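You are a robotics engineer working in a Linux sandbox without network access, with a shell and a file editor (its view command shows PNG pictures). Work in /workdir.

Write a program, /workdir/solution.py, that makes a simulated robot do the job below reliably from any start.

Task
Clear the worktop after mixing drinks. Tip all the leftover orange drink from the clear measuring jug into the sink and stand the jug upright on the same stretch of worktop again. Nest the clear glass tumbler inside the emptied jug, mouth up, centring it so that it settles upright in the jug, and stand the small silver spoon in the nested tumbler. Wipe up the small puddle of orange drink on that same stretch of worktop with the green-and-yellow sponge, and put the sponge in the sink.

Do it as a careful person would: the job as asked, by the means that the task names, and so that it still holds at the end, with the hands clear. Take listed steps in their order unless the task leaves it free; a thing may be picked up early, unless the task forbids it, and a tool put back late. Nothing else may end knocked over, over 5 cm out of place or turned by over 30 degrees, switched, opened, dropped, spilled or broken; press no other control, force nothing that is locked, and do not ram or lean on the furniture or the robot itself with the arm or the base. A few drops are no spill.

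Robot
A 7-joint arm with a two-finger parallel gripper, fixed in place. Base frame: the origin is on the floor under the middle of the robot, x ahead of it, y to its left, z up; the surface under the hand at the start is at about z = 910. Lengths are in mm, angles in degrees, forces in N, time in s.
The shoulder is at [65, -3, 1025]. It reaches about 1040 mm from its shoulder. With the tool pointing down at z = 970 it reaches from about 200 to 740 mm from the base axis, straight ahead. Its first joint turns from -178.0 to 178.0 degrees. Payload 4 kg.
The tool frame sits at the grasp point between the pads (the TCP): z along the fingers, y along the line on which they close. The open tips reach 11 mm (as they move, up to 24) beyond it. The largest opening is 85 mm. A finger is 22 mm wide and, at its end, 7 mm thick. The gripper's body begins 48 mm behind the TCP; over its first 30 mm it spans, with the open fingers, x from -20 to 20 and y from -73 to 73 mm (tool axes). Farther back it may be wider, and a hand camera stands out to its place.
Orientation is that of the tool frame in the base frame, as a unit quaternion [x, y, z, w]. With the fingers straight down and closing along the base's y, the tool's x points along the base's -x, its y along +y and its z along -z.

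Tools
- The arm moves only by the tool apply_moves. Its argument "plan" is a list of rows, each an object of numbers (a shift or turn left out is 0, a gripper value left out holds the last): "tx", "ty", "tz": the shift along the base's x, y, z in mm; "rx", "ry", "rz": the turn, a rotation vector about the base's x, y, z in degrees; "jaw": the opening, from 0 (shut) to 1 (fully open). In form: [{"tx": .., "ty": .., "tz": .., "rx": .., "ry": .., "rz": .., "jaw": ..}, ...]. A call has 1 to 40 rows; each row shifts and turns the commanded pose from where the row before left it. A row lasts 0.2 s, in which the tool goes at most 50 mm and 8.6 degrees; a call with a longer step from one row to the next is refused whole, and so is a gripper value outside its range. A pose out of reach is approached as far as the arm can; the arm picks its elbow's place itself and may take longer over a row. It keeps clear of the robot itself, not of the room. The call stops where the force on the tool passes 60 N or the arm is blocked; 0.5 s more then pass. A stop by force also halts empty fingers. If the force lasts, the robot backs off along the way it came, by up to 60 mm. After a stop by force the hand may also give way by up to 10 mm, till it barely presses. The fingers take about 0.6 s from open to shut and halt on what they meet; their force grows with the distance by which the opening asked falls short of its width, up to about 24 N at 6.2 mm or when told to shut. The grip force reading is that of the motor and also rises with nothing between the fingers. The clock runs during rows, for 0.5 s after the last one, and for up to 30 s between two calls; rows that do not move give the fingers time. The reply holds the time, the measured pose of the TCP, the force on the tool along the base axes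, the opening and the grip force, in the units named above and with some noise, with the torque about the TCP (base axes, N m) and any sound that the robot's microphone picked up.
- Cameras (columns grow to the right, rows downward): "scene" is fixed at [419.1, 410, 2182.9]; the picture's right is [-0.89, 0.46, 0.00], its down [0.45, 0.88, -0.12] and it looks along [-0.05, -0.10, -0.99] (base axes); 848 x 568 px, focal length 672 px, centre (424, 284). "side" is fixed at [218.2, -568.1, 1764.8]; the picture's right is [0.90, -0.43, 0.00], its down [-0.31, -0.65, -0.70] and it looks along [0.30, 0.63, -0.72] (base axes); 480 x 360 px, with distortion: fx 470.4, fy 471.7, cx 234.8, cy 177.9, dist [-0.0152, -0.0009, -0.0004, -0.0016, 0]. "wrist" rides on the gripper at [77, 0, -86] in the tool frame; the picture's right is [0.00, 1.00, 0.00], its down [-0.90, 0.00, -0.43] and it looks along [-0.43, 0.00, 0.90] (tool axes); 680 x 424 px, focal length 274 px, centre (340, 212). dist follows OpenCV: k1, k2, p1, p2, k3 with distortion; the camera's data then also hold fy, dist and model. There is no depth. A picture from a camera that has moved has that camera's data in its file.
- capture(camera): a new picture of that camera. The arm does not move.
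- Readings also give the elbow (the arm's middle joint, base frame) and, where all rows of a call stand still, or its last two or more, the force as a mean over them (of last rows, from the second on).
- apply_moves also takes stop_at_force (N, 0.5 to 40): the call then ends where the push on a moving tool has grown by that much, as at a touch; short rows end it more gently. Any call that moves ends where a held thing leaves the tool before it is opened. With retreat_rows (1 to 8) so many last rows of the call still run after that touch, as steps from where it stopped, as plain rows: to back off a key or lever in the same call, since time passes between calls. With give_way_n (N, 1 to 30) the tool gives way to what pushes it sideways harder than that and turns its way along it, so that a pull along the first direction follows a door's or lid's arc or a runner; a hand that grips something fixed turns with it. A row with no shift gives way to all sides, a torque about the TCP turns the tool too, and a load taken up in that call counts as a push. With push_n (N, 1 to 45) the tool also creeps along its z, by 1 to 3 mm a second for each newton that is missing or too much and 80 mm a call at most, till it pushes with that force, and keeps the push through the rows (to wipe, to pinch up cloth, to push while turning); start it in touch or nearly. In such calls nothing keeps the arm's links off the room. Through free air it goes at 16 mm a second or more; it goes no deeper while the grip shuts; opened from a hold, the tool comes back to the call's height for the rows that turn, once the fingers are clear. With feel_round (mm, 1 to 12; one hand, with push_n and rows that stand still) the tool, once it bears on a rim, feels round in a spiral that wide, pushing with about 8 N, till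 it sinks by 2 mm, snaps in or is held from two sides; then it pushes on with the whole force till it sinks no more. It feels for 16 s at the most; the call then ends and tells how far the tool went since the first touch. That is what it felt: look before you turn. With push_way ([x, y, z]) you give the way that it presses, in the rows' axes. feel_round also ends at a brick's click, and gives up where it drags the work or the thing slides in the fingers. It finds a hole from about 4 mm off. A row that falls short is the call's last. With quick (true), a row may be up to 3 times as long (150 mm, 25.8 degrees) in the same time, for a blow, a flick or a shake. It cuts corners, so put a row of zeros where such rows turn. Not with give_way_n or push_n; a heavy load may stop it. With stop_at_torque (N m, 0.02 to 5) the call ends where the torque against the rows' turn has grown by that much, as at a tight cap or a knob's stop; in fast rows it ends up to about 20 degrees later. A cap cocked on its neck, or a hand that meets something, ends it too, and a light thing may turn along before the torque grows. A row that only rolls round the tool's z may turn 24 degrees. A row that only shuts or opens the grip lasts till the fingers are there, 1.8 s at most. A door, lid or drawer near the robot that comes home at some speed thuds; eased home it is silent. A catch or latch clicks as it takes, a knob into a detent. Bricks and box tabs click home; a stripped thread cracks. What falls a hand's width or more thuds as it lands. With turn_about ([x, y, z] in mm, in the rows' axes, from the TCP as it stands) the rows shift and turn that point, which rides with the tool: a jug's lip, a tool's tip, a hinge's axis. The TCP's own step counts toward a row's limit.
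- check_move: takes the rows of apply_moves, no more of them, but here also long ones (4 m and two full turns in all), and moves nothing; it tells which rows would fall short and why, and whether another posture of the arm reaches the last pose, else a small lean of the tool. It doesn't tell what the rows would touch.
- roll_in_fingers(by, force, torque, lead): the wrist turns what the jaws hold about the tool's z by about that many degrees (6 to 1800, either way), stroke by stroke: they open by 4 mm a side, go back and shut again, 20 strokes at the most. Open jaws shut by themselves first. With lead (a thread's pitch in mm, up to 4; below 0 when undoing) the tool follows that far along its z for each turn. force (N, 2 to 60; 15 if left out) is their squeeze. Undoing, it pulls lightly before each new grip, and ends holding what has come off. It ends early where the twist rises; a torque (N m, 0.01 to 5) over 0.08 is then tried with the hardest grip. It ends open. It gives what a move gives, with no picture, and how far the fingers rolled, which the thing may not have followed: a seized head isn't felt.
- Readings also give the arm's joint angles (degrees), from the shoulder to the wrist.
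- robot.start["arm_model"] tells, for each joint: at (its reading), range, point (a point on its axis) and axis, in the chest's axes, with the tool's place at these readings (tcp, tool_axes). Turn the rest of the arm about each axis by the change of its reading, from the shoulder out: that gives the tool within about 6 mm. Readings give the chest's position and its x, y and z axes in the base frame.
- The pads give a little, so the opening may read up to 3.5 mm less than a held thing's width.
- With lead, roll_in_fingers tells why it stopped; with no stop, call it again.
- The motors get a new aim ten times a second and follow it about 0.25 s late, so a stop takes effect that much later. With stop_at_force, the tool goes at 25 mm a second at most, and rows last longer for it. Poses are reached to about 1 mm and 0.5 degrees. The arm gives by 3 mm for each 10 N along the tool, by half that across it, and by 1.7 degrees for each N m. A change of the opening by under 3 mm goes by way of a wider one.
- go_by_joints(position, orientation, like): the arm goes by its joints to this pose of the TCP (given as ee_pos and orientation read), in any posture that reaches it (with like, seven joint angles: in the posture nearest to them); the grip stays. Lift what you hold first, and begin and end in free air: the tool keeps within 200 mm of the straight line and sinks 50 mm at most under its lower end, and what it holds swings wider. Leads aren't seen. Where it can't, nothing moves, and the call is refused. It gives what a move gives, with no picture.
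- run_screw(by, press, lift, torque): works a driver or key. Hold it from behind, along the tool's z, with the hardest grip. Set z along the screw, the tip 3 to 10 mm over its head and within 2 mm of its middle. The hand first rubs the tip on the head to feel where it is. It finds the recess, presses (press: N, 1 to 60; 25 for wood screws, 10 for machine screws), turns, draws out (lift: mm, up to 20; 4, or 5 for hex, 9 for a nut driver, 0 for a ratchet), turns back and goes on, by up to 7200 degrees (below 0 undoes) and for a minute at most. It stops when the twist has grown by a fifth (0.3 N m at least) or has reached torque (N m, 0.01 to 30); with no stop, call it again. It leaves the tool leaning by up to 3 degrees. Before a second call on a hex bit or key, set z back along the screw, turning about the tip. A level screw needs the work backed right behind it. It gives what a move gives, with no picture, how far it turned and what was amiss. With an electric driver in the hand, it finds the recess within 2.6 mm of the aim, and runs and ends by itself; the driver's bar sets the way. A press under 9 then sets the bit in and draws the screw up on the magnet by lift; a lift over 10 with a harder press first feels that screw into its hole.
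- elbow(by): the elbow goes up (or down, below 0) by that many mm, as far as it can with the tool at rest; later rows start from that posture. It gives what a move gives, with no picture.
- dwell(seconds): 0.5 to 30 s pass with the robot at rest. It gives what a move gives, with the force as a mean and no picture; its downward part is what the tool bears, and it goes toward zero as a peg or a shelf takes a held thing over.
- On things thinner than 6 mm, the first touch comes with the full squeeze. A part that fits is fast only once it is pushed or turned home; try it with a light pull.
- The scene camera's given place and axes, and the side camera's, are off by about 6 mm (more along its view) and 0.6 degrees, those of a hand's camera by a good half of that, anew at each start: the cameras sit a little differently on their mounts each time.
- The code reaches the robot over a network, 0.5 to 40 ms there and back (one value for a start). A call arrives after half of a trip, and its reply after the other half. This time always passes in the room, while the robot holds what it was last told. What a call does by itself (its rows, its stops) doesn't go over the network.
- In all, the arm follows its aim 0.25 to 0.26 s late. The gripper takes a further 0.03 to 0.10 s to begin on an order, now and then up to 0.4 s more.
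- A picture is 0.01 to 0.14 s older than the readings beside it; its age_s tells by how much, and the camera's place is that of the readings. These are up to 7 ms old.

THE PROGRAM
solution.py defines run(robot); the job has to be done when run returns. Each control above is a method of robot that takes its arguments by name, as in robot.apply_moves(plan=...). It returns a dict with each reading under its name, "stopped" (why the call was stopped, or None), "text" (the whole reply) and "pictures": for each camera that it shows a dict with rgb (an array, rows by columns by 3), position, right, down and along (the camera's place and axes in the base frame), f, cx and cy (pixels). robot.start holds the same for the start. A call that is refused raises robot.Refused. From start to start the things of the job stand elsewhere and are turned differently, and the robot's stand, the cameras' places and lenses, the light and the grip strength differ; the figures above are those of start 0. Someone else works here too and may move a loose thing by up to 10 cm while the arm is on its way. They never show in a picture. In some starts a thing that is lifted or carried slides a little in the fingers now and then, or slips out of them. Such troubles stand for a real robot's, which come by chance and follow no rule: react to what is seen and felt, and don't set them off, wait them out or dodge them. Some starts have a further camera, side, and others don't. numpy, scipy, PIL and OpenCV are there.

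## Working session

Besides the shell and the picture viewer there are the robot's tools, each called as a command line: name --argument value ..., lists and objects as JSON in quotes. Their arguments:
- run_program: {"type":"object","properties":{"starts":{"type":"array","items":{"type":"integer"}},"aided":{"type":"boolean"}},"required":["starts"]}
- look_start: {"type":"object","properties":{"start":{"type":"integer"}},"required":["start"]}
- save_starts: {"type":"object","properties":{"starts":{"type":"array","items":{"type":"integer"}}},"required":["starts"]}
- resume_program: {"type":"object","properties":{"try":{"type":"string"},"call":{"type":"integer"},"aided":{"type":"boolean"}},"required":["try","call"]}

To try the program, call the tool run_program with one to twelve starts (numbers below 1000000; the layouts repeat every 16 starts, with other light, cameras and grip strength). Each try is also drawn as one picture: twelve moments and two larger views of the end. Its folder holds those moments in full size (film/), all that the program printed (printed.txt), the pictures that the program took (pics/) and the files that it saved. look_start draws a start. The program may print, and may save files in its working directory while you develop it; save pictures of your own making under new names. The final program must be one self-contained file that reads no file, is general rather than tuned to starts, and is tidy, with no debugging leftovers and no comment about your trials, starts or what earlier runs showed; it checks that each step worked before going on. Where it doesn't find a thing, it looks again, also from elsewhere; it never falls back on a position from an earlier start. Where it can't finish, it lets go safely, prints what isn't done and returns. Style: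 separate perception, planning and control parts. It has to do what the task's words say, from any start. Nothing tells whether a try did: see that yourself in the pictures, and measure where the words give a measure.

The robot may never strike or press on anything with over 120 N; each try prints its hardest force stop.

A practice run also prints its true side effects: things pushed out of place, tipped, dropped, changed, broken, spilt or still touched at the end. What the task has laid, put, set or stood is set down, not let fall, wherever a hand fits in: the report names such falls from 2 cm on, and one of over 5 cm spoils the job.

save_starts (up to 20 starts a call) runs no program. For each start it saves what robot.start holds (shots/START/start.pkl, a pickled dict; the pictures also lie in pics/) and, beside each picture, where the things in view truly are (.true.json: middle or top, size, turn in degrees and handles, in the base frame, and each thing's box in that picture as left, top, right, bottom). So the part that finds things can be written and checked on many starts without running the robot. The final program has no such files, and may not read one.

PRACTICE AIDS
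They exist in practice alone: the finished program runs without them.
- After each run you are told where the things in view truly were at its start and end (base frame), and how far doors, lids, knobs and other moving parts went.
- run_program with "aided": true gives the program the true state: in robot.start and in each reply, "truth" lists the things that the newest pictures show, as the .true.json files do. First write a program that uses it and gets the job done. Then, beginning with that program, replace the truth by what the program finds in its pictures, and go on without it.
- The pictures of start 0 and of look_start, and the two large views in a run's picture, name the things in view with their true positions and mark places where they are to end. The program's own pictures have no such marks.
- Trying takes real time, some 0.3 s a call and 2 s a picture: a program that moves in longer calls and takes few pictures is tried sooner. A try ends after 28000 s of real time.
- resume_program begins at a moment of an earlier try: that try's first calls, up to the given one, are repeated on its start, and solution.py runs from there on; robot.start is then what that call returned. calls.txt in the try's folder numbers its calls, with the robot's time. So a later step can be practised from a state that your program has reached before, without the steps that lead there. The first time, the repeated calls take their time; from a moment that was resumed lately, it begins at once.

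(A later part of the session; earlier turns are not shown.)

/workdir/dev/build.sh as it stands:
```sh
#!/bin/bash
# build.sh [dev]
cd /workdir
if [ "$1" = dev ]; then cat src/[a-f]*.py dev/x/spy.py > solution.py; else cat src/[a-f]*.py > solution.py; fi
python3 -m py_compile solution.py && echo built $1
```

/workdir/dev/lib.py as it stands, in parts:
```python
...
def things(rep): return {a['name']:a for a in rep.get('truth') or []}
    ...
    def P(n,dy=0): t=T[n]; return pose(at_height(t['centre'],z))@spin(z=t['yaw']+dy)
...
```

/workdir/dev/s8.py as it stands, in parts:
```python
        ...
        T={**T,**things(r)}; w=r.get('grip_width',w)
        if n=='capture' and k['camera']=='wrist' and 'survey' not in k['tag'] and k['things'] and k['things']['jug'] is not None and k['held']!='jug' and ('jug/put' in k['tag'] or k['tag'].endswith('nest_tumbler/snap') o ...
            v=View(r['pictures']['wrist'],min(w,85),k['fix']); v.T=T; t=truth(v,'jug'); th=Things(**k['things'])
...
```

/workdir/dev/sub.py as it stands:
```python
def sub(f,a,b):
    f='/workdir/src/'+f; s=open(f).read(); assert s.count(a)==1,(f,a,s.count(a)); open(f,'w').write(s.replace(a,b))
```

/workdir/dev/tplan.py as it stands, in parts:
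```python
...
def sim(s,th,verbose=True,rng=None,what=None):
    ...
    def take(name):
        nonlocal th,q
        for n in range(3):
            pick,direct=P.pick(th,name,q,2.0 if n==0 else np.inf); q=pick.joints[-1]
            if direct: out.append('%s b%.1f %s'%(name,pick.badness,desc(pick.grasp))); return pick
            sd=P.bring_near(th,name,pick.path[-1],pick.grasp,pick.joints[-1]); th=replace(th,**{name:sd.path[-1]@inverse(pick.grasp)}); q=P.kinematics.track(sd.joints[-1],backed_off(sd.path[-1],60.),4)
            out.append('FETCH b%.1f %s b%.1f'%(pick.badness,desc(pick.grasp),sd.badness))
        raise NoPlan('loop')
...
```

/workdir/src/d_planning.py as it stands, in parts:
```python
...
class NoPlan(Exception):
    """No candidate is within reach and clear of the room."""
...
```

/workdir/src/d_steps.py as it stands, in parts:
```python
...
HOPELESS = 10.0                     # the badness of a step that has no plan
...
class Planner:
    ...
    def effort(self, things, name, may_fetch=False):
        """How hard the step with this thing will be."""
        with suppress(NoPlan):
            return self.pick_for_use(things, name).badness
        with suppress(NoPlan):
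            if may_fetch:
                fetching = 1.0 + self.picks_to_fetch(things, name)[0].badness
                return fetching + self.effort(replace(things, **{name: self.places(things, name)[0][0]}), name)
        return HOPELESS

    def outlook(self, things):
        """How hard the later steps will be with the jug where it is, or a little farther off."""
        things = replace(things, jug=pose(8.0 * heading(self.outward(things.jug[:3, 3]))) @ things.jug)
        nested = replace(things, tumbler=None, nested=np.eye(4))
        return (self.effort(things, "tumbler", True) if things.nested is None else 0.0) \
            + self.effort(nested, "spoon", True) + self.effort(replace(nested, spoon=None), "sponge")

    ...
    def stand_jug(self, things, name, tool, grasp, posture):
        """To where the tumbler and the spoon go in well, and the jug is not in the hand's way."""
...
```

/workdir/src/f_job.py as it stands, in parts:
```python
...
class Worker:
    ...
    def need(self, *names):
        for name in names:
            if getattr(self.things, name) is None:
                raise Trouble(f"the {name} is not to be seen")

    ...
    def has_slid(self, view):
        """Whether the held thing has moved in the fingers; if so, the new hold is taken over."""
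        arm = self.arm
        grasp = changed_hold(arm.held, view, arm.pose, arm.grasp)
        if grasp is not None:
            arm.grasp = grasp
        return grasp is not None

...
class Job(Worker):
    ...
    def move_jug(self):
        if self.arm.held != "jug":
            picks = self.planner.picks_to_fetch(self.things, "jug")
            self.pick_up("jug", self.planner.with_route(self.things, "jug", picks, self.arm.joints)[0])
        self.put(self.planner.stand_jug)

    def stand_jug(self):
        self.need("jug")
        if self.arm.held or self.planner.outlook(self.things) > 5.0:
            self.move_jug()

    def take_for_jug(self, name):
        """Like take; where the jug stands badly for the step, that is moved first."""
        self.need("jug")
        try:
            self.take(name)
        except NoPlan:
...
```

```bash
cd /workdir; python3 - <<'E'
import sys; sys.path.insert(0,'dev')
from sub import sub
sub('d_steps.py','''        """How hard the step with this thing will be."""
''','''        """How hard the step with this thing will be."""
        if getattr(things, name) is None or name == "sponge" and things.puddle is None:
            return 0.0
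''')
sub('d_steps.py','''        return (self.effort(things, "tumbler", True) if things.nested is None else 0.0) \\
            + self.effort(nested, "spoon", True) + self.effort(replace(nested, spoon=None), "sponge")''','''        return self.effort(things, "tumbler", True) + self.effort(nested, "spoon", True) \\
            + self.effort(replace(nested, spoon=None), "sponge")''')
sub('f_job.py','''        arm = self.arm
        self.take("jug")
''','''        arm = self.arm
        if self.surveys < 3:
            self.need("jug", "tumbler", "spoon", "sponge", "puddle")
        self.take("jug")
''')
sub('f_job.py','''        self.need("jug")
        if self.arm.held or self.planner.outlook(self.things) > 5.0:
            self.move_jug()

    def take_for_jug(self, name):
        """Like take; where the jug stands badly for the step, that is moved first."""
        self.need("jug")
        try:
''','''        """Sets the held jug down; or moves the standing jug, if it would block one of the steps to come."""
        self.need("jug")
        if self.arm.held or self.planner.outlook(self.things) >= HOPELESS:
            self.move_jug()

    def take_for_jug(self, name):
        """Like take; where the jug stands badly for this step or a later one, that is moved first."""
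        with suppress(NoPlan):
            self.stand_jug()
        try:
''')
E
python3 - <<'E'
s=open('/workdir/dev/tplan.py').read()
s=s.replace('''        nonlocal th,q
        try: return take(name)
''','''        nonlocal th,q
        try:
            if P.outlook(th)>=HOPELESS: raise NoPlan()
            return take(name)
''')
open('/workdir/dev/tplan.py','w').write(s)
E
cd dev; export OMP_NUM_THREADS=1; (timeout 570 python3 tplan.py > /tmp/a.txt 2>&1 &) ; for s in 31 88 92 95 103 111; do timeout 100 python3 tplan.py $s $((s+1)); done; sleep 30; cut -c1-170 /tmp/a.txt; sed -n '/def take_for_jug/,/def look_at_jug/p' ../src/f_job.py
```

```text
[31 Jug] jug b1.4 t15 | stand b3.3 [348.  14.] | FETCH b0.3 t20 b0.8 | tumbler b0.5 t0 | MOVEJUG | spoon b0.3 t10 | sponge b0.6 t0 t16 
[88 Jug] jug b0.9 t40 | stand b2.3 [ 588. -206.] | FETCH b0.6 t37 b0.2 | tumbler b0.0 t0 | MOVEJUG | spoon b0.4 t20 | sponge b0.0 t0 t16 
[92 Jug] jug b0.7 t15 | stand b1.6 [ 568. -186.] | tumbler b0.1 t0 | MOVEJUG | spoon b0.3 t10 | sponge b0.2 t20 t13 
[95 Jug] jug b1.4 t15 | stand b3.3 [348.  14.] | FETCH b0.3 t20 b0.8 | tumbler b0.5 t0 | MOVEJUG | spoon b0.3 t10 | sponge b0.6 t0 t13 
[103 Jug] jug b0.5 t30 | stand b6.8 [548. -86.] | tumbler b0.5 t0 | BACK | MOVEJUG | tumbler b0.5 t0 | spoon b0.9 t10 | sponge b0.7 t30 t17 
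[111 Jug] jug b1.4 t15 | stand b3.3 [348.  14.] | FETCH b0.3 t20 b0.8 | tumbler b0.5 t0 | MOVEJUG | spoon b0.3 t10 | sponge b0.6 t0 t15 
0 jug b0.6 t30 | stand b1.8 [ 708. -146.] | tumbler b0.5 t0 | spoon b0.3 t10 | sponge b0.0 t0 t11 
1 jug b0.9 t30 | stand b1.2 [ 588. -206.] | tumbler b0.4 t0 | spoon b0.3 t10 | sponge b0.3 t20 t10 
2 jug b0.8 t15 | stand b1.4 [ 628. -186.] | tumbler b0.0 t0 | spoon b0.9 t10 | sponge b0.2 t20 t13 
3 jug b0.7 t15 | stand b0.8 [ 648. -186.] | tumbler b0.0 t0 | spoon b0.4 t20 | sponge b0.0 t0 t10 
4 jug b1.0 t30 | stand b3.3 [368.  34.] | tumbler b0.3 t10 | FETCH b0.4 t10 b0.7 | spoon b0.5 t10 | sponge b0.0 t0 t13 
5 jug b0.9 t30 | stand b2.3 [ 588. -166.] | tumbler b0.3 t10 | FETCH b0.3 t7 b0.9 | spoon b0.3 t10 | sponge b0.0 t0 t14 
6 jug b0.5 t40 | stand b4.1 [ 708. -206.] | FETCH b0.3 t20 b0.7 | tumbler b0.5 t0 | spoon b0.9 t10 | sponge b0.7 t40 t14 
7 jug b0.5 t30 | stand b6.8 [548. -86.] | tumbler b0.5 t0 | FETCH b0.9 t7 b0.9 | spoon b0.3 t10 | sponge b0.9 t30 t11 
8 jug b0.9 t40 | stand b2.3 [ 588. -206.] | FETCH b0.6 t37 b0.2 | tumbler b0.0 t0 | spoon b0.4 t20 | sponge b0.0 t0 t13 
9 jug b0.6 t40 | stand b3.4 [ 788. -206.] | FETCH b0.3 t20 b0.5 | tumbler b0.5 t0 | spoon b0.3 t10 | sponge b0.0 t0 t13 
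    def take_for_jug(self, name):
        """Like take; where the jug stands badly for this step or a later one, that is moved first."""
        with suppress(NoPlan):
            self.stand_jug()
        try:
            self.take(name)
        except NoPlan:
            if self.arm.held:
                raise
            self.move_jug()
            self.take(name)

    def look_at_jug(self, **how):
```

```bash
cd /workdir; python3 - <<'E'
import sys; sys.path.insert(0,'dev')
from sub import sub
sub('f_job.py','''        with suppress(NoPlan):
            self.stand_jug()
''','''        self.stand_jug()
''')
E
sleep 45; tail -6 /tmp/a.txt | cut -c1-170; dev/build.sh dev; timeout 100 python3 dev/digest.py 52 59 60 61 62 63 64 66 67 68 | grep -v "^==" | sed 's/.*| tumblern1/tumblern1/' | cut -c1-250
```

```text
10 jug b1.4 t30 | stand b2.2 [ 648. -226.] | tumbler b0.1 t0 | spoon b1.5 t22 | sponge b0.1 t10 t8 
11 jug b0.5 t30 | stand b0.8 [ 588. -206.] | tumbler b0.0 t0 | spoon b0.3 t10 | sponge b0.1 t10 t9 
12 jug b0.7 t15 | stand b1.6 [ 568. -186.] | tumbler b0.1 t0 | spoon b0.3 t10 | sponge b0.3 t20 t10 
13 jug b0.7 t4 | stand b0.8 [ 608. -146.] | tumbler b0.0 t0 | spoon b0.3 t10 | sponge b0.2 t20 t8 
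14 jug b1.1 t30 | stand b2.9 [ 588. -106.] | FETCH b0.5 t30 b0.8 | tumbler b0.5 t0 | spoon b0.3 t10 | sponge b0.0 t0 t11 
15 jug b1.4 t15 | stand b3.3 [348.  14.] | FETCH b0.3 t20 b0.8 | tumbler b0.5 t0 | spoon b0.3 t10 | sponge b0.6 t0 t11 
built dev
   164 !!! undone [] clock 357.6 real 980
tumblern1 15 17 18 23 22 | Htumbler 19/4 23/8 | spoonn1 21 20 21 19 17 | Hspoon 8/5 8/6 7/3 7/14 | standing_spoon 10.130 | spongen1 14 14 18 | puddle_left 0.067
   144 !!! undone [] clock 328.2 real 873
tumblern1 15 12 18 21 18 | Htumbler 20/6 22/6 | spoonn1 19 17 | Hspoon 6/9 6/4 | standing_spoon 11.896 | spongen1 16 16 18 | puddle_left 0.069
   143 !!! undone [] clock 322.1 real 877
tumblern1 15 12 18 22 20 | Htumbler 20/7 22/5 | spoonn1 19 18 | Hspoon 7/4 6/5 | standing_spoon 10.808 | spongen1 14 14 17 | puddle_left 0.103
   145 !!! undone [] clock 328.7 real 909
tumblern1 16 13 19 22 20 | Htumbler 22/3 23/6 | spoonn1 18 17 | Hspoon 8/6 6/5 | standing_spoon 14.181 | spongen1 14 15 16 | puddle_left 0.086
   49 MOVED tumbler [701.0, 504.0, 956.0] -> [761.0, 500.0, 956.0] yaw -13.0 -16.0 tilt 0
   51 !!! Trouble: the tumbler has moved
   186 !!! undone [] clock 409.7 real 1050
tumblern1 19 21 16 20 20 17 20 23 21 | Htumbler 20/5 19/5 22/5 26/7 | spoonn1 20 17 | Hspoon 7/5 7/3 | standing_spoon 15.147 | spongen1 13 13!(-3,-1,5°) 14 | puddle_left 0.056
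   82 MOVED tumbler [608.0, -149.0, 984.0] -> [611.0, -156.0, 960.0] yaw -170.0 -167.0 tilt 0
   161 !!! undone [] clock 347.4 real 940
tumblern1 17 13 16 15 15 20 23 21 | Htumbler 14/5 15/4 22/4 21/7 | spoonn1 19 18 | Hspoon 6/7 7/8 | standing_spoon 12.103 | spongen1 14 13 17 | puddle_left 0.067
   140 !!! undone [] clock 306.7 real 838
tumblern1 14 10 17 20 19 | Htumbler 18/5 22/9 | spoonn1 19 18 | Hspoon 6/16 8/6 | standing_spoon 11.245 | spongen1 16 16 19 | puddle_left 0.075
   137 !!! undone [] clock 306.1 real 846
tumblern1 15 12 16 21 19 | Htumbler 20/4 20/10 | spoonn1 15 13 | Hspoon 4/4 5/6 | standing_spoon 12.209 | spongen1 13 13 18 | puddle_left 0.064
   140 !!! undone [] clock 315.1 real 871
tumblern1 17 18 19 22 20 | Htumbler 21/6 23/9 | spoonn1 17 16 | Hspoon 8/3 7/9 | standing_spoon 13.502 | spongen1 16 14 18 | puddle_left 0.083
   160 !!! undone [] clock 346.0 real 944
tumblern1 15 16 19 22 22 | Htumbler 19/8 22/4 | spoonn1 21 20 21 19 17 | Hspoon 8/4 8/5 6/12 7/8 | standing_spoon 10.948 | spongen1 14 14 19 | puddle_left 0.069
```

run_program --starts '[53,65,69,70,71,72,73,74,75,76,77,78]' --aided true

```text
start 53: the program ran to its end; ended at 435 s after 183 calls; force stops 0; side effects: none; picture: runs/017_start53/film.png
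truly, at the start (base frame, mm): sponge middle [565.0, -242.0, 926.0]; sink bowl inside top [593.0, 200.0, 740.0], turned -90.0 degrees; measuring jug middle [598.0, -503.0, 982.0], turned -1.0 degrees; sink bowl middle [595.0, 200.0, 752.0], turned -90.0 degrees; right sink unit worktop top [588.0, -448.0, 910.0], turned -90.0 degrees; tumbler middle [634.0, -364.0, 956.0], turned -170.0 degrees; spoon middle [397.0, -599.0, 919.0], turned 155.0 degrees
truly, at the end (base frame, mm): sponge middle [560.0, 88.0, 756.0]; sink bowl inside top [593.0, 200.0, 740.0], turned -90.0 degrees; measuring jug middle [423.0, -387.0, 982.0], turned 13.0 degrees; sink bowl middle [595.0, 200.0, 752.0], turned -90.0 degrees; right sink unit worktop top [588.0, -448.0, 910.0], turned -90.0 degrees; tumbler middle [410.0, -395.0, 960.0], turned 180.0 degrees; spoon middle [428.0, -401.0, 1008.0], turned 162.0 degrees; tap spout middle [750.0, 200.0, 1182.0], turned to 0.0 degrees (shut 0.0, open 60.0); tap lever middle [828.0, 140.0, 982.0], turned to -0.0 degrees (shut 0.0, open 40.0); plug middle [822.0, 390.0, 926.0], turned -90.0 degrees
truly, parts that move: sink unit cupboard drawer slides from 0 (shut) to 475 (open) mm: 0 at the start, 0 to 0 on the way, 0 at the end; tap spout turns from 0 (shut) to 60 (open) degrees: 0 at the start, 0 to 0 on the way, 0 at the end; tap lever turns from 0 (shut) to 40 (open) degrees: -0 at the start, -0 to -0 on the way, -0 at the end
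undone [] clock 435.2 real 1177

start 65: the program ran to its end; ended at 318 s after 140 calls; force stops 0; side effects: none; picture: runs/017_start65/film.png
truly, at the start (base frame, mm): sponge middle [670.0, 450.0, 926.0]; sink bowl inside top [242.0, 667.0, 740.0], turned -45.0 degrees; measuring jug middle [773.0, 265.0, 982.0], turned -45.0 degrees; sink bowl middle [243.0, 668.0, 752.0], turned -45.0 degrees; right sink unit worktop top [697.0, 206.0, 910.0], turned -45.0 degrees; tumbler middle [646.0, 214.0, 956.0], turned 125.0 degrees; spoon middle [688.0, 77.0, 919.0], turned 61.0 degrees
truly, at the end (base frame, mm): sponge middle [294.0, 563.0, 756.0]; sink bowl inside top [242.0, 667.0, 740.0], turned -45.0 degrees; measuring jug middle [533.0, 105.0, 982.0], turned -75.0 degrees; sink bowl middle [243.0, 668.0, 752.0], turned -45.0 degrees; right sink unit worktop top [697.0, 206.0, 910.0], turned -45.0 degrees; tumbler middle [528.0, 120.0, 960.0], turned 117.0 degrees; spoon middle [543.0, 105.0, 1006.0], turned 134.0 degrees; tap spout middle [353.0, 778.0, 1182.0], turned to 0.0 degrees (shut 0.0, open 60.0); tap lever middle [451.0, 791.0, 982.0], turned to -0.0 degrees (shut 0.0, open 40.0); plug middle [270.0, 963.0, 926.0], turned -45.0 degrees
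truly, parts that move: sink unit cupboard drawer slides from 0 (shut) to 475 (open) mm: 0 at the start, 0 to 0 on the way, 0 at the end; tap spout turns from 0 (shut) to 60 (open) degrees: 0 at the start, 0 to 0 on the way, 0 at the end; tap lever turns from 0 (shut) to 40 (open) degrees: -0 at the start, -0 to -0 on the way, -0 at the end; right sink unit sink cupboard door turns from 0 (shut) to 94 (open) degrees: 0 at the start, 0 to 0 on the way, 0 at the end
undone [] clock 317.6 real 1032

start 69: the program ran to its end; ended at 367 s after 162 calls; force stops 0; side effects: none; picture: runs/017_start69/film.png
truly, at the start (base frame, mm): sponge middle [565.0, -242.0, 926.0]; sink bowl inside top [593.0, 200.0, 740.0], turned -90.0 degrees; measuring jug middle [598.0, -503.0, 982.0], turned -1.0 degrees; sink bowl middle [595.0, 200.0, 752.0], turned -90.0 degrees; right sink unit worktop top [588.0, -448.0, 910.0], turned -90.0 degrees; tumbler middle [634.0, -364.0, 956.0], turned -170.0 degrees; spoon middle [397.0, -599.0, 919.0], turned 155.0 degrees
truly, at the end (base frame, mm): sponge middle [560.0, 90.0, 756.0]; sink bowl inside top [593.0, 200.0, 740.0], turned -90.0 degrees; measuring jug middle [450.0, -389.0, 982.0], turned 13.0 degrees; sink bowl middle [595.0, 200.0, 752.0], turned -90.0 degrees; right sink unit worktop top [588.0, -448.0, 910.0], turned -90.0 degrees; tumbler middle [433.0, -392.0, 960.0], turned -177.0 degrees; spoon middle [454.0, -396.0, 1006.0], turned 166.0 degrees; tap spout middle [750.0, 200.0, 1182.0], turned to 0.0 degrees (shut 0.0, open 60.0); tap lever middle [828.0, 140.0, 982.0], turned to -0.0 degrees (shut 0.0, open 40.0); plug middle [822.0, 390.0, 926.0], turned -90.0 degrees
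truly, parts that move: sink unit cupboard drawer slides from 0 (shut) to 475 (open) mm: 0 at the start, 0 to 0 on the way, 0 at the end; tap spout turns from 0 (shut) to 60 (open) degrees: 0 at the start, 0 to 0 on the way, 0 at the end; tap lever turns from 0 (shut) to 40 (open) degrees: -0 at the start, -0 to -0 on the way, -0 at the end
undone [] clock 366.9 real 1058

start 70: the program ran to its end; ended at 366 s after 162 calls; force stops 0; side effects: none; picture: runs/017_start70/film.png
truly, at the start (base frame, mm): sponge middle [815.0, 455.0, 926.0]; sink bowl inside top [278.0, 631.0, 740.0], turned -45.0 degrees; measuring jug middle [758.0, 152.0, 982.0], turned 90.0 degrees; sink bowl middle [279.0, 633.0, 752.0], turned -45.0 degrees; right sink unit worktop top [732.0, 170.0, 910.0], turned -45.0 degrees; tumbler middle [595.0, 471.0, 956.0], turned 2.0 degrees; spoon middle [486.0, 100.0, 919.0], turned -153.0 degrees
truly, at the end (base frame, mm): sponge middle [331.0, 526.0, 756.0]; sink bowl inside top [278.0, 631.0, 740.0], turned -45.0 degrees; measuring jug middle [633.0, 0.0, 982.0], turned 88.0 degrees; sink bowl middle [279.0, 633.0, 752.0], turned -45.0 degrees; right sink unit worktop top [732.0, 170.0, 910.0], turned -45.0 degrees; tumbler middle [632.0, -16.0, 960.0], turned -2.0 degrees; spoon middle [641.0, 3.0, 1006.0], turned -117.0 degrees; tap spout middle [389.0, 743.0, 1182.0], turned to 0.0 degrees (shut 0.0, open 60.0); tap lever middle [486.0, 755.0, 982.0], turned to -0.0 degrees (shut 0.0, open 40.0); plug middle [305.0, 928.0, 926.0], turned -45.0 degrees
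truly, parts that move: tap spout turns from 0 (shut) to 60 (open) degrees: 0 at the start, 0 to 0 on the way, 0 at the end; tap lever turns from 0 (shut) to 40 (open) degrees: -0 at the start, -0 to -0 on the way, -0 at the end; sink unit cupboard drawer slides from 0 (shut) to 475 (open) mm: 0 at the start, 0 to 0 on the way, 0 at the end
undone [] clock 366.0 real 1073

start 71: the program ran to its end; ended at 556 s after 227 calls; force stops 0; side effects: none; picture: runs/017_start71/film.png
truly, at the start (base frame, mm): sponge middle [894.0, -197.0, 926.0]; sink bowl inside top [643.0, 250.0, 740.0], turned -90.0 degrees; measuring jug middle [706.0, -402.0, 982.0], turned 104.0 degrees; sink bowl middle [645.0, 250.0, 752.0], turned -90.0 degrees; right sink unit worktop top [638.0, -398.0, 910.0], turned -90.0 degrees; tumbler middle [645.0, -175.0, 956.0], turned 166.0 degrees; spoon middle [444.0, -352.0, 919.0], turned 145.0 degrees
truly, at the end (base frame, mm): sponge middle [641.0, 139.0, 756.0]; sink bowl inside top [643.0, 250.0, 740.0], turned -90.0 degrees; measuring jug middle [559.0, -285.0, 982.0], turned 23.0 degrees; sink bowl middle [645.0, 250.0, 752.0], turned -90.0 degrees; right sink unit worktop top [638.0, -398.0, 910.0], turned -90.0 degrees; tumbler middle [546.0, -292.0, 960.0], turned 162.0 degrees; spoon middle [568.0, -322.0, 1047.0], turned 145.0 degrees; tap spout middle [800.0, 250.0, 1182.0], turned to 0.0 degrees (shut 0.0, open 60.0); tap lever middle [878.0, 190.0, 982.0], turned to -0.0 degrees (shut 0.0, open 40.0); plug middle [872.0, 440.0, 926.0], turned -90.0 degrees
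truly, parts that move: sink unit cupboard drawer slides from 0 (shut) to 475 (open) mm: 0 at the start, 0 to 0 on the way, 0 at the end; tap spout turns from 0 (shut) to 60 (open) degrees: 0 at the start, 0 to 0 on the way, 0 at the end; tap lever turns from 0 (shut) to 40 (open) degrees: -0 at the start, -0 to -0 on the way, -0 at the end; right sink unit sink cupboard door turns from 0 (shut) to 94 (open) degrees: 0 at the start, 0 to 0 on the way, 0 at the end
Trouble: the spoon does not go into the tumbler
undone [] clock 555.8 real 1343

start 72: the program ran to its end; ended at 354 s after 162 calls; force stops 0; side effects: none; picture: runs/017_start72/film.png
truly, at the start (base frame, mm): sponge middle [630.0, 216.0, 926.0]; sink bowl inside top [313.0, 596.0, 740.0], turned -45.0 degrees; measuring jug middle [794.0, 156.0, 982.0], turned -60.0 degrees; sink bowl middle [314.0, 597.0, 752.0], turned -45.0 degrees; right sink unit worktop top [768.0, 135.0, 910.0], turned -45.0 degrees; tumbler middle [779.0, 452.0, 956.0], turned -157.0 degrees; spoon middle [745.0, -204.0, 919.0], turned -84.0 degrees; tap spout middle [424.0, 707.0, 1182.0], turned to 0.0 degrees (shut 0.0, open 60.0)
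truly, at the end (base frame, mm): sponge middle [363.0, 493.0, 756.0]; sink bowl inside top [313.0, 596.0, 740.0], turned -45.0 degrees; measuring jug middle [589.0, 27.0, 982.0], turned -54.0 degrees; sink bowl middle [314.0, 597.0, 752.0], turned -45.0 degrees; right sink unit worktop top [768.0, 135.0, 910.0], turned -45.0 degrees; tumbler middle [579.0, 41.0, 960.0], turned -150.0 degrees; spoon middle [586.0, 20.0, 1006.0], turned 105.0 degrees; tap spout middle [424.0, 707.0, 1182.0], turned to 0.0 degrees (shut 0.0, open 60.0); tap lever middle [522.0, 720.0, 982.0], turned to -0.0 degrees (shut 0.0, open 40.0); plug middle [341.0, 892.0, 926.0], turned -45.0 degrees
truly, parts that move: tap spout turns from 0 (shut) to 60 (open) degrees: 0 at the start, 0 to 0 on the way, 0 at the end; tap lever turns from 0 (shut) to 40 (open) degrees: -0 at the start, -0 to -0 on the way, -0 at the end; sink unit cupboard drawer slides from 0 (shut) to 475 (open) mm: 0 at the start, 0 to 0 on the way, 0 at the end
undone [] clock 354.5 real 1051

start 73: the program ran to its end; ended at 372 s after 163 calls; force stops 0; side effects: none; picture: runs/017_start73/film.png
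truly, at the start (base frame, mm): sponge middle [542.0, 350.0, 926.0]; sink bowl inside top [242.0, 596.0, 740.0], turned -45.0 degrees; measuring jug middle [779.0, 152.0, 982.0], turned -82.0 degrees; sink bowl middle [243.0, 597.0, 752.0], turned -45.0 degrees; right sink unit worktop top [697.0, 135.0, 910.0], turned -45.0 degrees; tumbler middle [718.0, 352.0, 956.0], turned -52.0 degrees; spoon middle [597.0, 34.0, 919.0], turned -115.0 degrees
truly, at the end (base frame, mm): sponge middle [293.0, 493.0, 756.0]; sink bowl inside top [242.0, 596.0, 740.0], turned -45.0 degrees; measuring jug middle [658.0, -123.0, 982.0], turned -69.0 degrees; sink bowl middle [243.0, 597.0, 752.0], turned -45.0 degrees; right sink unit worktop top [697.0, 135.0, 910.0], turned -45.0 degrees; tumbler middle [651.0, -108.0, 960.0], turned -60.0 degrees; spoon middle [666.0, -123.0, 1006.0], turned 135.0 degrees; tap spout middle [353.0, 707.0, 1182.0], turned to 0.0 degrees (shut 0.0, open 60.0); tap lever middle [451.0, 720.0, 982.0], turned to -0.0 degrees (shut 0.0, open 40.0); plug middle [270.0, 892.0, 926.0], turned -45.0 degrees
truly, parts that move: sink unit cupboard drawer slides from 0 (shut) to 475 (open) mm: 0 at the start, 0 to 0 on the way, 0 at the end; tap spout turns from 0 (shut) to 60 (open) degrees: 0 at the start, 0 to 0 on the way, 0 at the end; tap lever turns from 0 (shut) to 40 (open) degrees: -0 at the start, -0 to -0 on the way, -0 at the end
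undone [] clock 371.5 real 1101

start 74: the program ran to its end; ended at 322 s after 140 calls; force stops 0; side effects: none; picture: runs/017_start74/film.png
truly, at the start (base frame, mm): sponge middle [663.0, 288.0, 926.0]; sink bowl inside top [278.0, 561.0, 740.0], turned -45.0 degrees; measuring jug middle [795.0, 145.0, 982.0], turned -45.0 degrees; sink bowl middle [279.0, 562.0, 752.0], turned -45.0 degrees; right sink unit worktop top [732.0, 99.0, 910.0], turned -45.0 degrees; tumbler middle [660.0, 74.0, 956.0], turned 69.0 degrees; spoon middle [824.0, -204.0, 919.0], turned -82.0 degrees
truly, at the end (base frame, mm): sponge middle [330.0, 459.0, 756.0]; sink bowl inside top [278.0, 561.0, 740.0], turned -45.0 degrees; measuring jug middle [594.0, -87.0, 982.0], turned -65.0 degrees; sink bowl middle [279.0, 562.0, 752.0], turned -45.0 degrees; right sink unit worktop top [732.0, 99.0, 910.0], turned -45.0 degrees; tumbler middle [590.0, -71.0, 960.0], turned 73.0 degrees; spoon middle [616.0, -84.0, 1013.0], turned 131.0 degrees; tap spout middle [389.0, 672.0, 1182.0], turned to 0.0 degrees (shut 0.0, open 60.0); tap lever middle [486.0, 685.0, 982.0], turned to -0.0 degrees (shut 0.0, open 40.0); plug middle [305.0, 857.0, 926.0], turned -45.0 degrees
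truly, parts that move: tap spout turns from 0 (shut) to 60 (open) degrees: 0 at the start, 0 to 0 on the way, 0 at the end; tap lever turns from 0 (shut) to 40 (open) degrees: -0 at the start, -0 to -0 on the way, -0 at the end; sink unit cupboard drawer slides from 0 (shut) to 475 (open) mm: 0 at the start, 0 to 0 on the way, 0 at the end
undone [] clock 322.4 real 974

start 75: the program ran to its end; ended at 359 s after 153 calls; force stops 0; side effects: none; picture: runs/017_start75/film.png
truly, at the start (base frame, mm): sponge middle [696.0, -236.0, 926.0]; sink bowl inside top [543.0, 200.0, 740.0], turned -90.0 degrees; measuring jug middle [594.0, -472.0, 982.0], turned 92.0 degrees; sink bowl middle [545.0, 200.0, 752.0], turned -90.0 degrees; right sink unit worktop top [538.0, -448.0, 910.0], turned -90.0 degrees; tumbler middle [521.0, -234.0, 956.0], turned -126.0 degrees; spoon middle [365.0, -533.0, 919.0], turned -172.0 degrees
truly, at the end (base frame, mm): sponge middle [507.0, 88.0, 756.0]; sink bowl inside top [543.0, 200.0, 740.0], turned -90.0 degrees; measuring jug middle [348.0, -376.0, 982.0], turned 31.0 degrees; sink bowl middle [545.0, 200.0, 752.0], turned -90.0 degrees; right sink unit worktop top [538.0, -448.0, 910.0], turned -90.0 degrees; tumbler middle [334.0, -387.0, 960.0], turned 177.0 degrees; spoon middle [355.0, -382.0, 1006.0], turned -165.0 degrees; tap spout middle [700.0, 200.0, 1182.0], turned to 0.0 degrees (shut 0.0, open 60.0); tap lever middle [778.0, 140.0, 982.0], turned to -0.0 degrees (shut 0.0, open 40.0); plug middle [772.0, 390.0, 926.0], turned -90.0 degrees
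truly, parts that move: sink unit cupboard drawer slides from 0 (shut) to 475 (open) mm: 0 at the start, 0 to 0 on the way, 0 at the end; tap spout turns from 0 (shut) to 60 (open) degrees: 0 at the start, 0 to 0 on the way, 0 at the end; tap lever turns from 0 (shut) to 40 (open) degrees: -0 at the start, -0 to -0 on the way, -0 at the end
undone [] clock 358.8 real 995

start 76: the program ran to its end; ended at 337 s after 144 calls; force stops 0; side effects: none; picture: runs/017_start76/film.png
truly, at the start (base frame, mm): sponge middle [596.0, -50.0, 927.0]; sink bowl inside top [593.0, 250.0, 740.0], turned -90.0 degrees; measuring jug middle [666.0, -358.0, 982.0], turned -177.0 degrees; sink bowl middle [595.0, 250.0, 752.0], turned -90.0 degrees; right sink unit worktop top [588.0, -398.0, 910.0], turned -90.0 degrees; tumbler middle [606.0, -153.0, 956.0], turned -58.0 degrees; spoon middle [501.0, -393.0, 919.0], turned 67.0 degrees; tap spout middle [750.0, 250.0, 1182.0], turned to 0.0 degrees (shut 0.0, open 60.0)
truly, at the end (base frame, mm): sponge middle [555.0, 142.0, 756.0]; sink bowl inside top [593.0, 250.0, 740.0], turned -90.0 degrees; measuring jug middle [382.0, -352.0, 982.0], turned -104.0 degrees; sink bowl middle [595.0, 250.0, 752.0], turned -90.0 degrees; right sink unit worktop top [588.0, -398.0, 910.0], turned -90.0 degrees; tumbler middle [384.0, -336.0, 960.0], turned -73.0 degrees; spoon middle [389.0, -357.0, 1006.0], turned 104.0 degrees; tap spout middle [750.0, 250.0, 1182.0], turned to 0.0 degrees (shut 0.0, open 60.0); tap lever middle [828.0, 190.0, 982.0], turned to -0.0 degrees (shut 0.0, open 40.0); plug middle [822.0, 440.0, 926.0], turned -90.0 degrees
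truly, parts that move: tap spout turns from 0 (shut) to 60 (open) degrees: 0 at the start, 0 to 0 on the way, 0 at the end; tap lever turns from 0 (shut) to 40 (open) degrees: -0 at the start, -0 to -0 on the way, -0 at the end; sink unit cupboard drawer slides from 0 (shut) to 475 (open) mm: 0 at the start, 0 to 0 on the way, 0 at the end
undone [] clock 336.6 real 924

start 77: the program ran to its end; ended at 328 s after 142 calls; force stops 0; side effects: none; picture: runs/017_start77/film.png
truly, at the start (base frame, mm): sponge middle [581.0, 474.0, 926.0]; sink bowl inside top [243.0, 596.0, 740.0], turned -45.0 degrees; measuring jug middle [663.0, 242.0, 982.0], turned -124.0 degrees; sink bowl middle [244.0, 597.0, 752.0], turned -45.0 degrees; right sink unit worktop top [697.0, 135.0, 910.0], turned -45.0 degrees; tumbler middle [459.0, 349.0, 956.0], turned 26.0 degrees; spoon middle [622.0, -136.0, 919.0], turned -5.0 degrees
truly, at the end (base frame, mm): sponge middle [293.0, 493.0, 756.0]; sink bowl inside top [243.0, 596.0, 740.0], turned -45.0 degrees; measuring jug middle [583.0, 43.0, 982.0], turned -55.0 degrees; sink bowl middle [244.0, 597.0, 752.0], turned -45.0 degrees; right sink unit worktop top [697.0, 135.0, 910.0], turned -45.0 degrees; tumbler middle [574.0, 55.0, 960.0], turned 17.0 degrees; spoon middle [579.0, 35.0, 1007.0], turned 106.0 degrees; tap spout middle [354.0, 707.0, 1182.0], turned to 0.0 degrees (shut 0.0, open 60.0); tap lever middle [451.0, 720.0, 982.0], turned to -0.0 degrees (shut 0.0, open 40.0); plug middle [270.0, 892.0, 926.0], turned -45.0 degrees
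truly, parts that move: sink unit cupboard drawer slides from 0 (shut) to 475 (open) mm: 0 at the start, 0 to 0 on the way, 0 at the end; tap spout turns from 0 (shut) to 60 (open) degrees: 0 at the start, 0 to 0 on the way, 0 at the end; tap lever turns from 0 (shut) to 40 (open) degrees: -0 at the start, -0 to -0 on the way, -0 at the end; right sink unit sink cupboard door turns from 0 (shut) to 94 (open) degrees: 0 at the start, 0 to 0 on the way, 0 at the end
undone [] clock 327.6 real 981

start 78: the program ran to its end; ended at 350 s after 158 calls; force stops 0; side effects: none; picture: runs/017_start78/film.png
truly, at the start (base frame, mm): sponge middle [580.0, 407.0, 926.0]; sink bowl inside top [278.0, 632.0, 740.0], turned -45.0 degrees; measuring jug middle [777.0, 150.0, 982.0], turned -15.0 degrees; sink bowl middle [279.0, 633.0, 752.0], turned -45.0 degrees; right sink unit worktop top [732.0, 170.0, 910.0], turned -45.0 degrees; tumbler middle [701.0, 504.0, 956.0], turned -12.0 degrees; spoon middle [637.0, -9.0, 919.0], turned 15.0 degrees
truly, at the end (base frame, mm): sponge middle [331.0, 529.0, 756.0]; sink bowl inside top [278.0, 632.0, 740.0], turned -45.0 degrees; measuring jug middle [633.0, 129.0, 982.0], turned -44.0 degrees; sink bowl middle [279.0, 633.0, 752.0], turned -45.0 degrees; right sink unit worktop top [732.0, 170.0, 910.0], turned -45.0 degrees; tumbler middle [622.0, 139.0, 960.0], turned -29.0 degrees; spoon middle [632.0, 157.0, 1007.0], turned -121.0 degrees; tap spout middle [389.0, 743.0, 1182.0], turned to 0.0 degrees (shut 0.0, open 60.0); tap lever middle [486.0, 756.0, 982.0], turned to -0.0 degrees (shut 0.0, open 40.0); plug middle [305.0, 928.0, 926.0], turned -45.0 degrees
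truly, parts that move: sink unit cupboard drawer slides from 0 (shut) to 475 (open) mm: 0 at the start, 0 to 0 on the way, 0 at the end; tap spout turns from 0 (shut) to 60 (open) degrees: 0 at the start, 0 to 0 on the way, 0 at the end; tap lever turns from 0 (shut) to 40 (open) degrees: -0 at the start, -0 to -0 on the way, -0 at the end
undone [] clock 350.0 real 1073
```

```bash
cd /workdir; S='s/stand_spoon\///g; s/take_for_jug\/take\///; s/nest_tumbler\///'; grep -A1000 -m1 "stand_spoon" runs/017_start71/dev.txt | grep -B1000 -m1 "wipe_puddle" | grep -v -E "swing|survey|set_fingers |aimed/snap" | sed "$S; s/ q \[[^]]*\]//; s/the force on the tool.*/force/" | cut -c1-150
```

```text
70 pick_up/set_fingers/rest 180.0 [554.4, -298.4, 1167.7] F [0.2, 0.2, 0.6] w 30.7 0.0 
   # find spoon n1 score 19.4 at [ 444.7 -352.5] err [ 0.7 -0.5  0. ] yaw 0 t1.9
76 pick_up/feel 194.9 [437.5, -352.7, 954.9] F [0.0, 0.3, 0.2] w 30.7 0.0 
   # find spoon n1 score 18.4 at [ 444.4 -352. ] err [0.4 0.  0. ] yaw 1 t1.6
78 pick_up/lower/feel 197.4 [439.2, -352.6, 946.6] F [0.0, -0.1, -0.2] w 30.7 0.0 
79 pick_up/lower/feel 199.8 [439.0, -352.2, 937.4] F [-1.4, -0.3, 0.7] w 30.7 0.1 stopped in row 9: force
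81 pick_up/close_on/set_fingers/rest 201.9 [439.0, -352.2, 937.5] F [-1.0, -0.1, 1.0] w 7.5 36.8 
82 pick_up/go 202.8 [439.0, -352.3, 951.2] F [-0.6, -0.3, -0.2] w 7.5 36.9 
83 pick_up/go 204.2 [430.3, -344.7, 976.6] F [-0.5, 0.2, -1.3] w 7.5 36.9 
84 pick_up/snap wrist
   HELD spoon true centre in tool [-1.4  0.8 18.4] thought [-1.2  0.6 19.2] tilt 19 w 7.5
   # find_in_hand spoon score 5.0 apart 53.4 centre [-2.2  0.6 18.9] turn [ -1.7 -16.5   0.8] t1.5
85 put/go 212.9 [398.3, -182.7, 1062.3] F [0.1, -0.2, -0.6] w 7.5 37.0 
86 put/snap wrist
   HELD spoon true centre in tool [-1.1  0.9 19.1] thought [-1.2  0.6 19.2] tilt 19 w 7.5
   # find_in_hand spoon score 4.3 apart 17.8 centre [-6.2  1.3 19.2] turn [ 0.3 -4.  -0.2] t1.7
87 put/lower/feel 219.8 [398.9, -184.0, 949.5] F [0.3, -0.3, 0.0] w 7.5 36.7 
88 put/lower/feel 221.7 [398.8, -183.4, 937.5] F [-1.0, -0.2, 0.6] w 7.5 36.8 stopped in row 7: force
   MOVED spoon [396.0, -179.0, 920.0] -> [391.0, -179.0, 919.0] yaw -91.0 -91.0 tilt 17
90 put/let_go/set_fingers/rest 223.8 [398.8, -183.4, 937.5] F [-0.4, -0.9, 0.4] w 30.0 0.0 
91 put/go 226.0 [401.9, -188.4, 997.1] F [0.9, 0.7, 0.2] w 30.0 0.1 
92 put/snap wrist
   # find spoon n1 score 18.8 at [ 389.5 -177.7] err [-1.5  1.3  0. ] yaw -1 t1.9
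94 pick_up/set_fingers/rest 230.9 [401.9, -188.4, 997.0] F [-0.6, 0.4, 0.3] w 30.0 0.0 
   # find spoon n1 score 17.5 at [ 389.8 -178.2] err [-1.2  0.8  0. ] yaw -2 t1.6
97 pick_up/feel 237.2 [391.8, -132.1, 954.8] F [-0.8, 0.3, 0.0] w 30.0 0.1 
   # find spoon n1 score 15.9 at [ 389.7 -177.7] err [-1.3  1.3  0. ] yaw -2 t1.7
99 pick_up/lower/feel 239.8 [392.1, -133.2, 946.4] F [0.0, -0.2, -0.4] w 30.0 0.0 
100 pick_up/lower/feel 242.3 [392.6, -133.3, 935.1] F [0.3, 0.1, 0.1] w 30.0 0.0 stopped in row 10: force
102 pick_up/close_on/set_fingers/rest 244.3 [392.7, -133.2, 935.8] F [-1.1, -0.4, 2.4] w 11.0 36.0 
103 pick_up/go 245.2 [392.0, -133.9, 949.8] F [-0.1, 0.5, -0.6] w 11.0 36.8 
104 pick_up/go 246.9 [372.6, -125.0, 1006.0] F [0.4, 0.1, -0.6] w 11.0 36.2 
105 pick_up/snap wrist
   HELD spoon true centre in tool [42.3 -1.  24.9] thought [41.2 -0.  23.4] tilt 15 w 11.0
   # find_in_hand spoon score 5.8 apart 59.2 centre [44.2  0.8 34.6] turn [ -2.1 -16.   -1.3] t1.5
109 look_at_jug/look/snap wrist
   HELD spoon true centre in tool [42.5 -1.2 25.2] thought [44.2  0.8 34.6] tilt 41 w 11.0
   # find jug n1 score 16.6 at [ 557.2 -296.2] err [-1.  -0.9  0.5] yaw -2 t0.5
   # find tumbler n1 score 20.1 at [ 556.9 -296.8] err [-0.1 -0.8  0. ] yaw 14 t0.0
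113 snap wrist
   HELD spoon true centre in tool [42.4 -1.5 24.8] thought [44.2  0.8 34.6] tilt 62 w 11.0
   # find_in_hand spoon score 6.0 apart 5.9 centre [43.3  0.3 34. ] turn [-1.2  0.8 -0.8] t1.4
114 lower/feel 273.3 [576.2, -297.9, 1122.3] F [0.2, -0.2, -0.8] w 11.1 37.1 stopped in row 25: force
115 back_along/go 276.3 [578.2, -296.5, 1229.0] F [-1.2, -0.6, 0.3] w 11.1 36.5 
119 look_at_jug/look/snap wrist
   HELD spoon true centre in tool [42.3 -0.6 19.1] thought [44.2  0.8 34.6] tilt 45 w 11.1
   # find jug n1 score 17.4 at [ 554.6 -297.7] err [-1.6 -0.3  0.5] yaw 1 t0.9
   # find tumbler n1 score 20.4 at [ 555.5 -298. ] err [-0.5 -1.   0. ] yaw 16 t0.0
124 snap wrist
   HELD spoon true centre in tool [42.8 -0.9 18.8] thought [44.2  0.8 34.6] tilt 57 w 11.1
   # find_in_hand spoon score 4.7 apart 2.4 centre [43.8  0.8 34.3] turn [-0.1  0.5  0.4] t2.0
125 lower/feel 304.5 [568.9, -313.2, 1122.7] F [0.0, -0.5, -0.4] w 11.1 37.1 stopped in row 25: force
126 back_along/go 307.4 [570.5, -313.7, 1229.4] F [0.0, -0.3, 0.1] w 11.1 36.9 
131 look_at_jug/look/snap wrist
   HELD spoon true centre in tool [42.  -0.7 19. ] thought [44.2  0.8 34.6] tilt 47 w 11.1
   # find jug n1 score 17.0 at [ 553.4 -296.9] err [-1.8 -0.7  0.5] yaw -0 t0.6
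   # find tumbler n1 score 21.3 at [ 554.2 -297.5] err [ 0.2 -0.5  0. ] yaw 16 t0.0
136 snap wrist
   HELD spoon true centre in tool [42.8 -0.8 19.1] thought [44.2  0.8 34.6] tilt 58 w 11.1
   # find_in_hand spoon score 4.7 apart 17.7 centre [51.8  1.1 37.4] turn [-0.4 -3.2 -0.8] t1.6
137 lower/feel 336.2 [563.1, -314.7, 1124.6] F [-0.4, 1.0, 1.6] w 2.7 30.8 stopped in row 25: force
138 back_along/go 339.1 [563.7, -316.5, 1228.6] F [0.2, -0.1, -0.6] w 2.7 31.1 
143 look_at_jug/look/snap wrist
   HELD spoon true centre in tool [40.8 -3.9 17.4] thought [44.2  0.8 34.6] tilt 114 w 2.7
   # find jug n1 score 17.3 at [ 549.5 -294.6] err [-1.3 -1.1  0.5] yaw -1 t0.6
   # find tumbler n1 score 21.0 at [ 550.6 -295.4] err [-0.4 -1.4  0. ] yaw 18 t0.0
148 snap wrist
   HELD spoon true centre in tool [40.7 -3.5 16.5] thought [44.2  0.8 34.6] tilt 98 w 2.7
   # find_in_hand spoon score 4.4 apart 8.9 centre [41.6 -2.  33.9] turn [ 1.   0.9 -1. ] t1.7
149 lower/feel 367.2 [563.3, -309.9, 1132.4] F [-0.2, 0.3, -0.1] w 2.7 31.4 stopped in row 23: force
150 back_along/go 370.0 [565.7, -311.4, 1229.1] F [0.2, -0.7, 0.5] w 2.7 31.4 
155 look_at_jug/look/snap wrist
   HELD spoon true centre in tool [40.9 -4.3 17.7] thought [44.2  0.8 34.6] tilt 114 w 2.7
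   # find jug n1 score 17.7 at [ 547.3 -293.1] err [-1.5 -0.6  0.5] yaw -1 t0.5
   # find tumbler n1 score 20.8 at [ 548.6 -293.9] err [-0.4 -0.9  0. ] yaw 18 t0.0
160 snap wrist
   HELD spoon true centre in tool [40.5 -3.6 17.7] thought [44.2  0.8 34.6] tilt 98 w 2.7
   # find_in_hand spoon score 4.1 apart 11.1 centre [42.1 -2.1 35.4] turn [ 1.9 -1.  -1. ] t1.5
161 lower/feel 399.1 [562.4, -308.6, 1136.1] F [0.4, -0.3, -0.1] w 2.7 31.7 stopped in row 23: force
162 back_along/go 401.8 [563.8, -310.7, 1228.4] F [-0.8, 1.2, -1.2] w 2.7 31.3 
!!! Trouble: the spoon does not go into the tumbler
163 clear_hand/feel 406.9 [563.6, -310.0, 1125.5] F [0.9, -0.4, -0.4] w 2.7 31.4 stopped in row 23: force
   MOVED spoon [552.0, -303.0, 1084.0] -> [568.0, -322.0, 1047.0] yaw 147.0 145.0 tilt 29
165 clear_hand/let_go/set_fingers/rest 408.9 [563.6, -310.1, 1125.6] F [-0.1, -0.5, 0.3] w 29.9 0.0 
166 clear_hand/go 411.0 [545.9, -291.6, 1179.6] F [0.7, -0.2, 0.3] w 29.9 0.0 
167 clear_hand/rise/go 412.7 [545.9, -291.7, 1179.5] F [-0.1, 0.1, 0.3] w 29.9 0.1 
   # calibrate_wrist (array([0.5, 1.8, 3.4]), array([-0.1,  0.1,  0. ])) t2.8
   # find jug n6 score 32.7 at [ 544.5 -291.1] err [-1.2 -0.6  0.5] yaw -1 t4.7
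   # find tumbler n6 score 23.8 at [ 546.8 -292.3] err [ 0.8 -0.3 -4. ] yaw 18 t1.0
   # find spoon n6 score 16.7 at [ 940.6 -387.3] err [ 372.6  -65.3 -128. ] yaw -61 t7.0
   # find sponge n6 score 25.8 at [ 889.1 -195.7] err [-4.9  1.3 -0.5] yaw -28 t2.5
   # find tumbler n6 score 26.9 at [ 545.8 -292.8] err [-0.2 -0.8  0. ] yaw 18 t0.1
   # standing_spoon 9.619 t1.0
   # find_bystanders (23, np.float64(146.0)) t1.3
```

```bash
cd /workdir; S='s/stand_spoon\///g; s/take_for_jug\/take\///; s/nest_tumbler\///'; grep -A1000 -m1 "stand_spoon" runs/017_start74/dev.txt | grep -B1000 -m1 "wipe_puddle" | grep -v -E "swing|survey|set_fingers |aimed/snap" | sed "$S; s/ q \[[^]]*\]//; s/the force on the tool.*/force/" | cut -c1-150; ls runs/017_start71/ runs/017_start71/film
```

```text
70 pick_up/set_fingers/rest 178.5 [584.2, -71.3, 1167.7] F [0.2, -0.2, -0.9] w 30.7 0.1 
   # find spoon n1 score 18.4 at [ 823.7 -203.1] err [-0.3  0.9  0. ] yaw 1 t1.8
74 pick_up/feel 189.1 [809.7, -154.0, 957.1] F [0.2, -0.9, 0.1] w 30.7 0.0 
   # find spoon n1 score 17.1 at [ 823.6 -202.9] err [-0.4  1.1  0. ] yaw 1 t1.6
76 pick_up/lower/feel 191.7 [813.0, -156.5, 949.6] F [0.4, 0.9, 0.0] w 30.7 0.1 
77 pick_up/lower/feel 194.4 [812.6, -155.8, 938.5] F [-0.4, -0.1, 1.1] w 30.7 0.5 stopped in row 11: force
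   MOVED spoon [824.0, -204.0, 919.0] -> [830.0, -202.0, 924.0] yaw -82.0 -80.0 tilt 65
79 pick_up/close_on/set_fingers/rest 196.5 [813.0, -155.7, 946.7] F [-1.1, 0.9, 8.7] w 2.3 23.9 
80 pick_up/go 197.5 [811.1, -157.2, 950.6] F [0.5, 0.1, 0.6] w 2.3 23.8 
81 pick_up/go 199.2 [791.9, -153.6, 1007.2] F [-0.7, -0.5, 0.4] w 2.3 24.4 
82 pick_up/snap wrist
   HELD spoon true centre in tool [37.5  2.8 39.2] thought [38.5 -0.4 35.9] tilt 70 w 2.3
   # find_in_hand spoon score 2.6 apart 10.2 centre [42.9 -0.  36.6] turn [ 1.6 -1.1  0.6] t1.8
86 look_at_jug/look/snap wrist
   HELD spoon true centre in tool [37.1  4.8 40. ] thought [38.5 -0.4 35.9] tilt 57 w 2.3
   # find jug n1 score 18.2 at [586.6 -73.7] err [-0.9  0.5  0.5] yaw 2 t0.6
   # find tumbler n1 score 20.4 at [590.1 -70.6] err [0.1 0.4 0. ] yaw -73 t0.0
91 snap wrist
   HELD spoon true centre in tool [37.8  1.9 40.5] thought [38.5 -0.4 35.9] tilt 93 w 2.3
   # find_in_hand spoon score 3.2 apart 9.9 centre [37.6 -0.4 36.8] turn [-0.7 -1.3 -2.4] t1.6
92 lower/feel 226.5 [598.4, -71.9, 1081.8] F [-0.3, -0.5, -0.1] w 2.3 24.6 
93 lower/feel 228.4 [597.7, -71.9, 1070.6] F [0.3, 0.0, 0.4] w 2.3 24.2 stopped in row 7: force
   MOVED spoon [607.0, -78.0, 1017.0] -> [616.0, -84.0, 1013.0] yaw 125.0 131.0 tilt 91
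95 let_go/set_fingers/rest 230.4 [597.7, -71.9, 1070.6] F [-0.3, -0.8, 0.2] w 29.8 0.0 
96 go 234.4 [557.7, -40.8, 1154.7] F [0.6, 0.3, 0.5] w 29.8 0.0 
101 look_at_jug/look/snap wrist
105 look_at_jug/look/snap wrist
   # find jug n1 score 16.0 at [586.6 -74.1] err [-1.4 -0.   0.5] yaw 0 t0.6
   # find tumbler n1 score 20.1 at [590.  -71.1] err [ 0.  -0.1  0. ] yaw -73 t0.0
   # standing_spoon 8.265 t0.4
runs/017_start71/:
calls.txt
dev.txt
film
film.png
log.pkl
pics
printed.txt
solution.py

runs/017_start71/film:
00_0s.png
01_17s.png
02_61s.png
03_87s.png
04_121s.png
05_158s.png
06_200s.png
07_255s.png
08_325s.png
09_388s.png
10_467s.png
11_556s.png
```

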